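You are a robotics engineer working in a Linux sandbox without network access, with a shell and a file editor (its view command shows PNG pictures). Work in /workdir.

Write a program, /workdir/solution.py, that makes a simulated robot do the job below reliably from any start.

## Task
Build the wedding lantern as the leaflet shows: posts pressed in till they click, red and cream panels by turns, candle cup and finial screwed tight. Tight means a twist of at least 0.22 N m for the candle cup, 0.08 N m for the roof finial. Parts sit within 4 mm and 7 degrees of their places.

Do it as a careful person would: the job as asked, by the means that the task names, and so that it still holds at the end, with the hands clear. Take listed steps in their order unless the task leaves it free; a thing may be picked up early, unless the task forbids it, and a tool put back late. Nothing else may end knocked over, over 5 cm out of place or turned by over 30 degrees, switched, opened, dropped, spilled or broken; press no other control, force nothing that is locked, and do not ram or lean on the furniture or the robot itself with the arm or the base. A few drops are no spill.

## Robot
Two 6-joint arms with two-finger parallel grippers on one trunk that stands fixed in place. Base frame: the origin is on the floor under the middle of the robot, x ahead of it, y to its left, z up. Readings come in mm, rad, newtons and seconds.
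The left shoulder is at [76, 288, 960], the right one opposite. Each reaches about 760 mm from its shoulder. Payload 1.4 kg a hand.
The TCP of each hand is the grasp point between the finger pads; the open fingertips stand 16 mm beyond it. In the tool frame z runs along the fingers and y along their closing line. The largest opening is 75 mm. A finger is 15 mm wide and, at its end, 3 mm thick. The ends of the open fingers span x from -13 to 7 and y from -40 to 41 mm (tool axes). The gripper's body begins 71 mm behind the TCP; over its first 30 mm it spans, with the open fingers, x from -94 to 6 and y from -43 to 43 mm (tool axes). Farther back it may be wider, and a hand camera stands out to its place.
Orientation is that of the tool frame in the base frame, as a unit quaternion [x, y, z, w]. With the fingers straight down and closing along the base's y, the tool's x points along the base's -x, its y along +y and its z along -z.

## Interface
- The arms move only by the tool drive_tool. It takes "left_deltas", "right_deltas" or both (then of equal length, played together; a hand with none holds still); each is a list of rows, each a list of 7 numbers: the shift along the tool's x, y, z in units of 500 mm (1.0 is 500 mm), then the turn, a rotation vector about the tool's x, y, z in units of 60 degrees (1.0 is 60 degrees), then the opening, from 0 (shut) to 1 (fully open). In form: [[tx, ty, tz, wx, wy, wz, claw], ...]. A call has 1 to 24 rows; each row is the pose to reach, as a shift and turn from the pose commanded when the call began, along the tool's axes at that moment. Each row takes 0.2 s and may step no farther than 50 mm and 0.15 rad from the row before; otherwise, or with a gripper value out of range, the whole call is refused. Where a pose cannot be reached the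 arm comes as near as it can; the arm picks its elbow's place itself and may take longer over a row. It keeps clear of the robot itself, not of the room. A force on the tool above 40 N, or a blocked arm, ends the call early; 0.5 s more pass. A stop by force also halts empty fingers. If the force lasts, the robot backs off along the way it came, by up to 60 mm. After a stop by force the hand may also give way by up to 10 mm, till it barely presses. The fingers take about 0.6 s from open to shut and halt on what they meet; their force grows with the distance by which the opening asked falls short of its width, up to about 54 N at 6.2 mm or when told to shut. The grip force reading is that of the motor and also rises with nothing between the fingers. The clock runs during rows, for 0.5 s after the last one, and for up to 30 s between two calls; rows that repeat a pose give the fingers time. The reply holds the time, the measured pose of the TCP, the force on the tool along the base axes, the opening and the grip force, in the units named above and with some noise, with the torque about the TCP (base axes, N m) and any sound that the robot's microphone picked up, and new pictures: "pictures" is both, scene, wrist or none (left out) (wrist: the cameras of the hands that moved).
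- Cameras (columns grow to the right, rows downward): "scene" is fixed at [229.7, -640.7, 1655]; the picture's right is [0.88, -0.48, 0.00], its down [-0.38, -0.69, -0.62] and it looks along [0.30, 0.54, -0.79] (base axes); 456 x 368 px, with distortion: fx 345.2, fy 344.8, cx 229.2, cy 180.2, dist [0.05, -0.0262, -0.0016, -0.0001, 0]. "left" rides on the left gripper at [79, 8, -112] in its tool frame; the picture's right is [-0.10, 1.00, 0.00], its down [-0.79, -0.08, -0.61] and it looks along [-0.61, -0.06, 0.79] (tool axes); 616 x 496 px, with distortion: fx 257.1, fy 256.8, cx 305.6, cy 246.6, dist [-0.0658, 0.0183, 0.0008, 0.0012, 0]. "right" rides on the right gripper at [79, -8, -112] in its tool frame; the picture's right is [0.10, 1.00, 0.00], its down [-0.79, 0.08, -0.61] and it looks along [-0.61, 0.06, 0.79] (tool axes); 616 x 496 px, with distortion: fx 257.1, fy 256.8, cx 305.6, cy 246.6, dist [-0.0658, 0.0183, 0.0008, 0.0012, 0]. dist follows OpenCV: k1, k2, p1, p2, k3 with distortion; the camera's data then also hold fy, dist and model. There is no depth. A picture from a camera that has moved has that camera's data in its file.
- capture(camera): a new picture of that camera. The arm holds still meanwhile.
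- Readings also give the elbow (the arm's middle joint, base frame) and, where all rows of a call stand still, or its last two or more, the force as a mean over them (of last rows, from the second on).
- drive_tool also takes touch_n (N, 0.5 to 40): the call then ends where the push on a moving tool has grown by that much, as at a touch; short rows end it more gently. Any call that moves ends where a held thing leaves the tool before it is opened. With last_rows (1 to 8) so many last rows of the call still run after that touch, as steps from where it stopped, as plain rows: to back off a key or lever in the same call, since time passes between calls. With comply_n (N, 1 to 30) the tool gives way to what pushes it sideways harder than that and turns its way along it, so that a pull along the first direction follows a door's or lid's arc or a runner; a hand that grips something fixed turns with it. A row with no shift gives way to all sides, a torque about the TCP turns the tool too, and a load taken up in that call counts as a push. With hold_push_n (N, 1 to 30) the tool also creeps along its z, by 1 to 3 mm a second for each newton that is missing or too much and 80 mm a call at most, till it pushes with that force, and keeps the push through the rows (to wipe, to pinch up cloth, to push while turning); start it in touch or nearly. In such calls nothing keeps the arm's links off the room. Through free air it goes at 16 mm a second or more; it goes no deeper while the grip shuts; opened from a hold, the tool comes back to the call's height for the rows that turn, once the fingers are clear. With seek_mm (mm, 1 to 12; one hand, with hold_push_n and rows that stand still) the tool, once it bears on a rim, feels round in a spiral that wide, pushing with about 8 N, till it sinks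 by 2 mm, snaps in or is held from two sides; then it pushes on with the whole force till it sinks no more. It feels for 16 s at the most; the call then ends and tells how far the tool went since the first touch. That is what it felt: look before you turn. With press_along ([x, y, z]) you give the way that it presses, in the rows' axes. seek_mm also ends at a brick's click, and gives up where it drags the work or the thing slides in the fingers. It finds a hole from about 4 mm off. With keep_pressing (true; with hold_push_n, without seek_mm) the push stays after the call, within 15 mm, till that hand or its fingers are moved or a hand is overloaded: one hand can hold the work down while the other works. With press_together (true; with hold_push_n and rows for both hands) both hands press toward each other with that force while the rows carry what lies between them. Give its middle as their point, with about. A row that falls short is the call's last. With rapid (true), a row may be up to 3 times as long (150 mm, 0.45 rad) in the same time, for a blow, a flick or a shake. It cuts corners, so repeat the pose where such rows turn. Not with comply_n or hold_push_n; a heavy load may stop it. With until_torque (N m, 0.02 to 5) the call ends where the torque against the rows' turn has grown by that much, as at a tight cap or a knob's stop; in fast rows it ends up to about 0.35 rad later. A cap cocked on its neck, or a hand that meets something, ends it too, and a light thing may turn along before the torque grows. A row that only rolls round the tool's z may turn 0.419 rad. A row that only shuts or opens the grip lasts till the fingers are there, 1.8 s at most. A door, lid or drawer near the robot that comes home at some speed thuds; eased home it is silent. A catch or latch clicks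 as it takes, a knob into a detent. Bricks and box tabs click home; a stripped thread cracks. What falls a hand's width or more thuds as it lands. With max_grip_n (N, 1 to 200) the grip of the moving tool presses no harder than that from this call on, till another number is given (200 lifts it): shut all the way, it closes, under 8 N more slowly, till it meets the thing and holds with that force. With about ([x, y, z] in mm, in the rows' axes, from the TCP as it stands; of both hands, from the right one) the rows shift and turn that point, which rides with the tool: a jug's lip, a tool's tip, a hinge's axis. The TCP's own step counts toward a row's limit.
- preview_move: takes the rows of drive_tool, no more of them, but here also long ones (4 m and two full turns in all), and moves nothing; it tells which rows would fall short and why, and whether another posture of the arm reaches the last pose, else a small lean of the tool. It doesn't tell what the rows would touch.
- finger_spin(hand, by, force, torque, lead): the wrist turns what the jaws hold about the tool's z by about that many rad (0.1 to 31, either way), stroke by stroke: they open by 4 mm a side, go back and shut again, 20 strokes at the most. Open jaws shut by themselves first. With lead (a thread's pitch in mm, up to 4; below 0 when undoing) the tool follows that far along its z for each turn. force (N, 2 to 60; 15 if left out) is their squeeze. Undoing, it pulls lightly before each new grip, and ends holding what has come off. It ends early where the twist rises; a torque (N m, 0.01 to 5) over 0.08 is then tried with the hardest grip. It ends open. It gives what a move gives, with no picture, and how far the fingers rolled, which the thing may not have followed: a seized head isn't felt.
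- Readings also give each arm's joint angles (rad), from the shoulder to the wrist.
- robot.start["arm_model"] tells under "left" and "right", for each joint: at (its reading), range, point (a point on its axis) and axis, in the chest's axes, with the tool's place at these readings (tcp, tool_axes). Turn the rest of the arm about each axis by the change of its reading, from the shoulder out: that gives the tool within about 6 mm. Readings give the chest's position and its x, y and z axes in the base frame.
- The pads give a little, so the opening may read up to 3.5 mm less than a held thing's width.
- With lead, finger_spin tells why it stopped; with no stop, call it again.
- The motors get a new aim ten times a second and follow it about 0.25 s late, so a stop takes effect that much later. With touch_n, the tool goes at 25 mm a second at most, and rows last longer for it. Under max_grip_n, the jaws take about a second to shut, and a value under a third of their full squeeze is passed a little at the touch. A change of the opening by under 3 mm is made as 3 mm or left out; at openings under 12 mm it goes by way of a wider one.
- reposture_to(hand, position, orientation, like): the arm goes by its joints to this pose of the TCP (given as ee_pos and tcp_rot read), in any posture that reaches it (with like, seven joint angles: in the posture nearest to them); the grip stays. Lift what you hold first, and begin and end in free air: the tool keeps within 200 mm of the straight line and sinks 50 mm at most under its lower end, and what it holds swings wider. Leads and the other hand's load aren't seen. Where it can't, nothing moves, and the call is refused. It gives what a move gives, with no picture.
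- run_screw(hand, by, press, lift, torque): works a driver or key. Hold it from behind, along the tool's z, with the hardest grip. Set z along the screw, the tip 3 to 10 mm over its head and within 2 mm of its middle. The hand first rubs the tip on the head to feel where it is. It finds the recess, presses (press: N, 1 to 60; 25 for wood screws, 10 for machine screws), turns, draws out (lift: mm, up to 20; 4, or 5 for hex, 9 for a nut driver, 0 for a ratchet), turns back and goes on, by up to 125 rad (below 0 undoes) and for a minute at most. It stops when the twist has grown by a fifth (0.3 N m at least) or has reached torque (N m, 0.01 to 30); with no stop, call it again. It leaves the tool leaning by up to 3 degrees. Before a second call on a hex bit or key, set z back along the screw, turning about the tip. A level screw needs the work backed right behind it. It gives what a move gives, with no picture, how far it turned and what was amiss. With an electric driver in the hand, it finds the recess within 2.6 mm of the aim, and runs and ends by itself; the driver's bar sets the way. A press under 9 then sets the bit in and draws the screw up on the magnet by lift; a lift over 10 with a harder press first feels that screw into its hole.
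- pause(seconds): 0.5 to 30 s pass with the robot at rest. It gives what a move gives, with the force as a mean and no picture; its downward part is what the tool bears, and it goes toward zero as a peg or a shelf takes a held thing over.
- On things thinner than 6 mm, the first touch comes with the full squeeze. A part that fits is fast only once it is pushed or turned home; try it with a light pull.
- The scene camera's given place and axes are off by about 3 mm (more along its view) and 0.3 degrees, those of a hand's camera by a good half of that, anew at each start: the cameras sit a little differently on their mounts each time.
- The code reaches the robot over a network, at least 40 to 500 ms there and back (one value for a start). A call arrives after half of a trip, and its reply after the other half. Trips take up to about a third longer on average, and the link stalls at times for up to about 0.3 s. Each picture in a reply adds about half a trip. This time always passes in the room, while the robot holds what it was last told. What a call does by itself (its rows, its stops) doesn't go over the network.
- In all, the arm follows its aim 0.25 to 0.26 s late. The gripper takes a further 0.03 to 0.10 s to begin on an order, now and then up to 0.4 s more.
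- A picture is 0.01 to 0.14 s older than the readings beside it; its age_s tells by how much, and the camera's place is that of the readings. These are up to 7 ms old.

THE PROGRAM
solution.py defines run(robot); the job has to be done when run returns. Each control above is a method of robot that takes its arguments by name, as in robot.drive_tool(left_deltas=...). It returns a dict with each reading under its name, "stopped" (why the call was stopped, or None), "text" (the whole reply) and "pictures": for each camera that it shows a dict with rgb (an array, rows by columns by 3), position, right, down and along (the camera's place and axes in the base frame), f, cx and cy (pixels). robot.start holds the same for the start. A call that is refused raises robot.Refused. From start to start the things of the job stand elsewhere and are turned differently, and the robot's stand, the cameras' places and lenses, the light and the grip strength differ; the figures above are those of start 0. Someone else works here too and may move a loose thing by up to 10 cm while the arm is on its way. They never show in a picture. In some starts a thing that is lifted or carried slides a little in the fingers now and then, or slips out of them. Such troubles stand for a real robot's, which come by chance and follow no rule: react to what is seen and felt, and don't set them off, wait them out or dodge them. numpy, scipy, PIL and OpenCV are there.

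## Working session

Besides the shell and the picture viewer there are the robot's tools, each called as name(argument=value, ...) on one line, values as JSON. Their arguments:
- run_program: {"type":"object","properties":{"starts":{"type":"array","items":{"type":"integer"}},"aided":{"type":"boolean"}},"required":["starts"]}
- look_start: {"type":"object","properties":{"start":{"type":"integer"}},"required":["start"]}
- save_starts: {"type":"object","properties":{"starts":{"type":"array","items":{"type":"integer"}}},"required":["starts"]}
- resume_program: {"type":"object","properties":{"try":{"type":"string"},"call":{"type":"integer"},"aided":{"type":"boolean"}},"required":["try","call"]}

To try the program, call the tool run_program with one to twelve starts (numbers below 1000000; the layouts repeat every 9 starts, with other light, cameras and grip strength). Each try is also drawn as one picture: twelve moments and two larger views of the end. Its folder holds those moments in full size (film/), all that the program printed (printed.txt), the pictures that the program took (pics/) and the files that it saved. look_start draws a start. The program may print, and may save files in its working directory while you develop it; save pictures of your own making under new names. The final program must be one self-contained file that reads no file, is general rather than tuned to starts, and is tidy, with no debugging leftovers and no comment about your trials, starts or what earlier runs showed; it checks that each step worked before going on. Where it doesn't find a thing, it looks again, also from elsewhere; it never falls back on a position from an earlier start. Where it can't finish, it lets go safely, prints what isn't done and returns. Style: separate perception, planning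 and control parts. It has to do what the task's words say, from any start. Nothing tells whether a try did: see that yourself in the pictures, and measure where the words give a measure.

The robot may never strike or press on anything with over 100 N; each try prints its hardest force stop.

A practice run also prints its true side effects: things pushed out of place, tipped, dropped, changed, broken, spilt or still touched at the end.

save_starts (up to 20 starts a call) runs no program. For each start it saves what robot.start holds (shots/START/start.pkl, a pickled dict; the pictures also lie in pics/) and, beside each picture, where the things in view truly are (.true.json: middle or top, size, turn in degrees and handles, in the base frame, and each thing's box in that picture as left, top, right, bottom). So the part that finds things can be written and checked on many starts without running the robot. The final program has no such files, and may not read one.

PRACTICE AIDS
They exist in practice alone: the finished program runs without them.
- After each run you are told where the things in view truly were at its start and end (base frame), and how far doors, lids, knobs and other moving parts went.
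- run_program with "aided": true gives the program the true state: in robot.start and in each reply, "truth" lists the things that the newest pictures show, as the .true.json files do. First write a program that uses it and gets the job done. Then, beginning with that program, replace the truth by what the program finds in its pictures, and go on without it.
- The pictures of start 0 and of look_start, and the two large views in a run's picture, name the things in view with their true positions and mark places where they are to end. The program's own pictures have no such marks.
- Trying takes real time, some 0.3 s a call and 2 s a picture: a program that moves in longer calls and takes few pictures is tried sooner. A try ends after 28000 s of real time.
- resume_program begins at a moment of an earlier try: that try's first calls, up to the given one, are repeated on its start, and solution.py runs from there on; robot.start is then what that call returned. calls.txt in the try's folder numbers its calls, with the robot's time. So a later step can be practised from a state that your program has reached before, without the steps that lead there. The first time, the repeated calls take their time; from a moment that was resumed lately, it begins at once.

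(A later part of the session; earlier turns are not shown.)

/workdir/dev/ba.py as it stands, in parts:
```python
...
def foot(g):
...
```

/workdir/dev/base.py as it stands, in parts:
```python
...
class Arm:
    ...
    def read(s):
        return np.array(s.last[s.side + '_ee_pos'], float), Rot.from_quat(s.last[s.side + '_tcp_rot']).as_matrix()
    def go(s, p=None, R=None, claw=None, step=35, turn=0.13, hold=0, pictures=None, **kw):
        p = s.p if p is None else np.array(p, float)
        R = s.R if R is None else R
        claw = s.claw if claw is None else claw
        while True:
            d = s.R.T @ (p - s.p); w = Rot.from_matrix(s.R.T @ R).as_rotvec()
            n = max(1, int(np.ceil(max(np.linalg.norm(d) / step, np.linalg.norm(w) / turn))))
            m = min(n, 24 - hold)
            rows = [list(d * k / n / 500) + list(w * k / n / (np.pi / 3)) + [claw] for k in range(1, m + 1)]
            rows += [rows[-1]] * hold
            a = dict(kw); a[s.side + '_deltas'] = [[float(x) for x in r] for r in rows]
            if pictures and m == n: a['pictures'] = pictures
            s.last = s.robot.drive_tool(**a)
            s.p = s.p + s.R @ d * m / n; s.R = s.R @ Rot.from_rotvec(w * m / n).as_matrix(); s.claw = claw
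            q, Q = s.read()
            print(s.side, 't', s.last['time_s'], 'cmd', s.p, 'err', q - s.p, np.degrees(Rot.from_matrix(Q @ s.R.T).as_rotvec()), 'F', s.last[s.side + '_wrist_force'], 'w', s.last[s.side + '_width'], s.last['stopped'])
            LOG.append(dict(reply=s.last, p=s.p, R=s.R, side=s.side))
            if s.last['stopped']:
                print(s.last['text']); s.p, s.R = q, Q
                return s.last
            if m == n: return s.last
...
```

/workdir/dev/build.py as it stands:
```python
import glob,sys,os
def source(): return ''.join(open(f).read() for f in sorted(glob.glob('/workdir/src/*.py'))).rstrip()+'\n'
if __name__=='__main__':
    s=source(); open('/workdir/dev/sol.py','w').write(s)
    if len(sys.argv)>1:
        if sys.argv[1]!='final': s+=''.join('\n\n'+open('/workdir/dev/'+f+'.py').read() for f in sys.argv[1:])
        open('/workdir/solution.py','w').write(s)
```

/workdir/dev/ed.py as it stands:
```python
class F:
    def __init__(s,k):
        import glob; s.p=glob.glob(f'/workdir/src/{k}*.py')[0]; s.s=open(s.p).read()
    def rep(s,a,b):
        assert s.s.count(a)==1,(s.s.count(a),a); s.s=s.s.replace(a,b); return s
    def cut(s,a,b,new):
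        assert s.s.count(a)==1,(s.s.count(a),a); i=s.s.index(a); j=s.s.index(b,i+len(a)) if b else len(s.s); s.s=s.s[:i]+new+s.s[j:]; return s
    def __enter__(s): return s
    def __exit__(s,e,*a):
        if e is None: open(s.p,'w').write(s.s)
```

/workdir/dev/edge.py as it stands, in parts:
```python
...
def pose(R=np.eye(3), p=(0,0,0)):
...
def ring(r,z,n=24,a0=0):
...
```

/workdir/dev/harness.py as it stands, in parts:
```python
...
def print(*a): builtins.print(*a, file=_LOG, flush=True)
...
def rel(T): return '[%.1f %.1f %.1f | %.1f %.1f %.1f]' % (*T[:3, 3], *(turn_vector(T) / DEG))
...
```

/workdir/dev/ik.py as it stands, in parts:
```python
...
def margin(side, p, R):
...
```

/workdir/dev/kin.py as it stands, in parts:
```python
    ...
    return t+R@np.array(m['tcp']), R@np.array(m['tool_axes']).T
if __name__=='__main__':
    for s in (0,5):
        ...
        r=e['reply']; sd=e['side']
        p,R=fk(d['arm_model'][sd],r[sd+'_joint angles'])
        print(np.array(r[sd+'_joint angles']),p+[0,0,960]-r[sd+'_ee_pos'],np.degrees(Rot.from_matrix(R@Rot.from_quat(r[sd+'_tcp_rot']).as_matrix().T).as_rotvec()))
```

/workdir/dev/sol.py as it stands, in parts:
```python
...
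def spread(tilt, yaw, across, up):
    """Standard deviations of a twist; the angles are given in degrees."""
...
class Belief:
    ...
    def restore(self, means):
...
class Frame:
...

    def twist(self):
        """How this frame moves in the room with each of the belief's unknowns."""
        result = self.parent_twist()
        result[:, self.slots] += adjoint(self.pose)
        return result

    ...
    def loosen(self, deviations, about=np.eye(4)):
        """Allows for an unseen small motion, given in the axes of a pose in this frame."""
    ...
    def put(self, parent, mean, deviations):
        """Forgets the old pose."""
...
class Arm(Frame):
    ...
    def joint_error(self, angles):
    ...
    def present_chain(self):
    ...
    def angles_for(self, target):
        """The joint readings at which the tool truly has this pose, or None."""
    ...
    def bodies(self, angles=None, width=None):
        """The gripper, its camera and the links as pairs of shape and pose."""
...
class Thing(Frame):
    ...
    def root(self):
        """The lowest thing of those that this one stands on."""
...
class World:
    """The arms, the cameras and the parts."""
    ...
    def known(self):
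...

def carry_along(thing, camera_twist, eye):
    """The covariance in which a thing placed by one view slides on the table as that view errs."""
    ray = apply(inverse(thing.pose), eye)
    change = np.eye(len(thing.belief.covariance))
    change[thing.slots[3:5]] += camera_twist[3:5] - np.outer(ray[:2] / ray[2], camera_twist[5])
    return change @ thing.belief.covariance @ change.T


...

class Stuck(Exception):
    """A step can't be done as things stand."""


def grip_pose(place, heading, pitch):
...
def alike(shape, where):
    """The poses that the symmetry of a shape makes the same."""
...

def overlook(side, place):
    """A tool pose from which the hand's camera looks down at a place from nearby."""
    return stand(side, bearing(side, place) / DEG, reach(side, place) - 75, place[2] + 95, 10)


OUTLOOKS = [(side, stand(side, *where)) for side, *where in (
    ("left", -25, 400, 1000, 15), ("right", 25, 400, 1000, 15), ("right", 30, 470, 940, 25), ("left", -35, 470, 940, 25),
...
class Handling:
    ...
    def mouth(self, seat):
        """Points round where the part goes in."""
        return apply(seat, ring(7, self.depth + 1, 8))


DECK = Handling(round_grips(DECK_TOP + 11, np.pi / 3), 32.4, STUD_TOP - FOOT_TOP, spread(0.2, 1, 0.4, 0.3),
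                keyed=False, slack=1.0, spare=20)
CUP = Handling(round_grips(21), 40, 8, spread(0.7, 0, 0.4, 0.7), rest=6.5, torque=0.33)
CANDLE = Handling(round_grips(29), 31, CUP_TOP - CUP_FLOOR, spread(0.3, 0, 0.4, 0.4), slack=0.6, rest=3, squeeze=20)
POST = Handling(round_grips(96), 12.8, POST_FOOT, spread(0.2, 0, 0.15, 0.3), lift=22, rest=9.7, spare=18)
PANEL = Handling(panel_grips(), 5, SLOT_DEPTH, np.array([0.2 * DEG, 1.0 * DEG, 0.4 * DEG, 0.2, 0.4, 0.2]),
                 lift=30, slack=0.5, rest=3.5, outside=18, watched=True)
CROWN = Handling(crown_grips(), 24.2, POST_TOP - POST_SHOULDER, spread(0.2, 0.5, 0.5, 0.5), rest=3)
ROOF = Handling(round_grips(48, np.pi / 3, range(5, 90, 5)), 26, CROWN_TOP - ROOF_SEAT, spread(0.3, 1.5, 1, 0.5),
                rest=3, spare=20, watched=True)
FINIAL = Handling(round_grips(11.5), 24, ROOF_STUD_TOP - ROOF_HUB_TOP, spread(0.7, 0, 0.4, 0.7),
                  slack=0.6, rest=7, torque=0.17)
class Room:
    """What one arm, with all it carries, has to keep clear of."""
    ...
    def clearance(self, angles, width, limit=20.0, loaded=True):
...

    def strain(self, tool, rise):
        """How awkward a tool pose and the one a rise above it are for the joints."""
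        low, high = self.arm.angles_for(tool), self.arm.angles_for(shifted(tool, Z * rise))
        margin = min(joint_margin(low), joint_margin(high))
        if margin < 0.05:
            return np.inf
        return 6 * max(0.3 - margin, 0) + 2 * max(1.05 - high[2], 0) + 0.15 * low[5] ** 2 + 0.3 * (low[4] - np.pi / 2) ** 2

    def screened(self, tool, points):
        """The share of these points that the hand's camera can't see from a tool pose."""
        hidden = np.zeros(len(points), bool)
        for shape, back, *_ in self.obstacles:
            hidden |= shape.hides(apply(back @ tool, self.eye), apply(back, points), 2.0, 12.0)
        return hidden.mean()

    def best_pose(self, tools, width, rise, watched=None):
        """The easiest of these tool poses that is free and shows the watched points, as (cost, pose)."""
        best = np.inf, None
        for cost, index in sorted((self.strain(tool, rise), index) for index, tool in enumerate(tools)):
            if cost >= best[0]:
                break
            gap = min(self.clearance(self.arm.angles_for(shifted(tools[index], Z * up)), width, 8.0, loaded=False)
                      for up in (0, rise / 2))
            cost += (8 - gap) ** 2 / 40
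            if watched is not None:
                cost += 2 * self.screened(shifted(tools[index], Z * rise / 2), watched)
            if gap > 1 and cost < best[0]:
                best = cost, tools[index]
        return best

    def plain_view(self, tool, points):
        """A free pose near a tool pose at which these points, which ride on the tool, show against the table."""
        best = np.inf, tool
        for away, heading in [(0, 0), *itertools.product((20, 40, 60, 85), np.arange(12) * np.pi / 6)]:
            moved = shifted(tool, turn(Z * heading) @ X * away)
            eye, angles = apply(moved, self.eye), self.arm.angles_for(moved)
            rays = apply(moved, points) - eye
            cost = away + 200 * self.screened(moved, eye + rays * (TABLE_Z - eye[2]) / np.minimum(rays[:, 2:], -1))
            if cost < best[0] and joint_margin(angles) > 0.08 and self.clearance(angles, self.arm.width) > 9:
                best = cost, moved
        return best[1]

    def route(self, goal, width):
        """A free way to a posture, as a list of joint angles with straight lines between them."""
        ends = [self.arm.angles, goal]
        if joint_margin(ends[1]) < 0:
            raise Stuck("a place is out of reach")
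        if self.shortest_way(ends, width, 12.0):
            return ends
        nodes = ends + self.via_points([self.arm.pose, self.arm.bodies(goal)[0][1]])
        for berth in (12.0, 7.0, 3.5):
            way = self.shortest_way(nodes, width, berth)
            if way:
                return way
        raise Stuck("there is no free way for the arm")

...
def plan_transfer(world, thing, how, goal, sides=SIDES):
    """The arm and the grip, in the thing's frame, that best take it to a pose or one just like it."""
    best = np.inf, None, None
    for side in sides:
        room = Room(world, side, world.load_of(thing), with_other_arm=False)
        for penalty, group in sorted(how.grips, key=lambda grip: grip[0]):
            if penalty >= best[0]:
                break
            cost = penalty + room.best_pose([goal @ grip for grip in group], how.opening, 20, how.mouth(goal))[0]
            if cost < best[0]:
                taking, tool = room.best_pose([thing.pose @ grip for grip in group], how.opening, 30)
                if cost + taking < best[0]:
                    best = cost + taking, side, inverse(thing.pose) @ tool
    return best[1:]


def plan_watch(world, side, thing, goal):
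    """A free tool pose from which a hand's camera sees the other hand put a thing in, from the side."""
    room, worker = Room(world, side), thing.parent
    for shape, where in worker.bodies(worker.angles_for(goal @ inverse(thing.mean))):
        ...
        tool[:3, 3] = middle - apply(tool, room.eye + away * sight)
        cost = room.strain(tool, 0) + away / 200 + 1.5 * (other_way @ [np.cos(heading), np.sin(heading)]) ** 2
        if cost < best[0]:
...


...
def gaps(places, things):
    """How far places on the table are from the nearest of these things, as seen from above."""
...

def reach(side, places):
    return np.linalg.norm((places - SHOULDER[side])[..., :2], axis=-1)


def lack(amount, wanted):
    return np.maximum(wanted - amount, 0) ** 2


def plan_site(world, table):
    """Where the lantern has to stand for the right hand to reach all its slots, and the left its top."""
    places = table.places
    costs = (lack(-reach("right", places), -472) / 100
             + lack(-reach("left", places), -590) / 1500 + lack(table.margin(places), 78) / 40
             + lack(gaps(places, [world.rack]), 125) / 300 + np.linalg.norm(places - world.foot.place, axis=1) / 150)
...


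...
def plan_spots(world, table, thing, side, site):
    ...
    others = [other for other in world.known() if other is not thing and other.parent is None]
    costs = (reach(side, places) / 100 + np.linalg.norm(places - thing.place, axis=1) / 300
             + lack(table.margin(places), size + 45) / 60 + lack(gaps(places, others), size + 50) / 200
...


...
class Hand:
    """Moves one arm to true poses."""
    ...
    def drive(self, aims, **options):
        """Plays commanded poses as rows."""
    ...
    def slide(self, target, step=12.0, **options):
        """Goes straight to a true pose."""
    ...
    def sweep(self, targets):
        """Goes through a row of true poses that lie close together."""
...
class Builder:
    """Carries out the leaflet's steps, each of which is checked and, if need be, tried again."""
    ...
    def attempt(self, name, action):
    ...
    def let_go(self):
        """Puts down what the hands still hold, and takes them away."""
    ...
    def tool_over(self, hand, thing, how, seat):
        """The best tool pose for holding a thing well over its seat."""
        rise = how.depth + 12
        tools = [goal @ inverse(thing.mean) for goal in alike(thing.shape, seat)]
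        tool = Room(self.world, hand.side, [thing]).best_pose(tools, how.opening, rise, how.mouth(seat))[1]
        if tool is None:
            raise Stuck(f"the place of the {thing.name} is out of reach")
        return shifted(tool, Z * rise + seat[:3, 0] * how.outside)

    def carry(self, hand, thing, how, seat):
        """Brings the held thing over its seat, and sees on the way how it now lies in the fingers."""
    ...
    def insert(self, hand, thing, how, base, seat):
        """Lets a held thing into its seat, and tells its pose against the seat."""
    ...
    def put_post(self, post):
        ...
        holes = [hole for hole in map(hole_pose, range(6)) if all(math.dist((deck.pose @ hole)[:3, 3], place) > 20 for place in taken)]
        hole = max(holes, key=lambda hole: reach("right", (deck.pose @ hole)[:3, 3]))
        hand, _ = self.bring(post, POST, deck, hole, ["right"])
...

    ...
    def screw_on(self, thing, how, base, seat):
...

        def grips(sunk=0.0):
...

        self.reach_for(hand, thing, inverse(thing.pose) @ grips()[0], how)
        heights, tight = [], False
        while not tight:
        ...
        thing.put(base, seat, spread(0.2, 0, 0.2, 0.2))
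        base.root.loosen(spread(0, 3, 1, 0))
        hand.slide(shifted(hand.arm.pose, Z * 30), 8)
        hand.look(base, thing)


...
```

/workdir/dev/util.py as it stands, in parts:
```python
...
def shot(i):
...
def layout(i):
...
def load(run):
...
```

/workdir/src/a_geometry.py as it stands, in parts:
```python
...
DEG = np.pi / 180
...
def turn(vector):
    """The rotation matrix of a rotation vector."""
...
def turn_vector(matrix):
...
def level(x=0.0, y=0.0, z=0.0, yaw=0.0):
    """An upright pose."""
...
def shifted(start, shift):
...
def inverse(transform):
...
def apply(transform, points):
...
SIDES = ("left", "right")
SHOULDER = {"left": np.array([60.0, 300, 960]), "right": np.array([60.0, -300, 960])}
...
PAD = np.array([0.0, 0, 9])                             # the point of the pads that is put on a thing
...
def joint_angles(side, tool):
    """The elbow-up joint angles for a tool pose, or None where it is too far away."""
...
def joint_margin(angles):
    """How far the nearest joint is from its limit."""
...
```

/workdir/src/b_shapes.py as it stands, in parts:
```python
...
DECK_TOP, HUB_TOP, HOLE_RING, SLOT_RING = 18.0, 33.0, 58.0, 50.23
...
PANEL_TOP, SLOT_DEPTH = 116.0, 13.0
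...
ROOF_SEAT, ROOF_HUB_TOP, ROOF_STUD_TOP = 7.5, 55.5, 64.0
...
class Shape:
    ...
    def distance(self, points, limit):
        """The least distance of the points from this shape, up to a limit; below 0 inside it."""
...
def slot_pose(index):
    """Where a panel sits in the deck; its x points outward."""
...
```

View /workdir/view/a.png

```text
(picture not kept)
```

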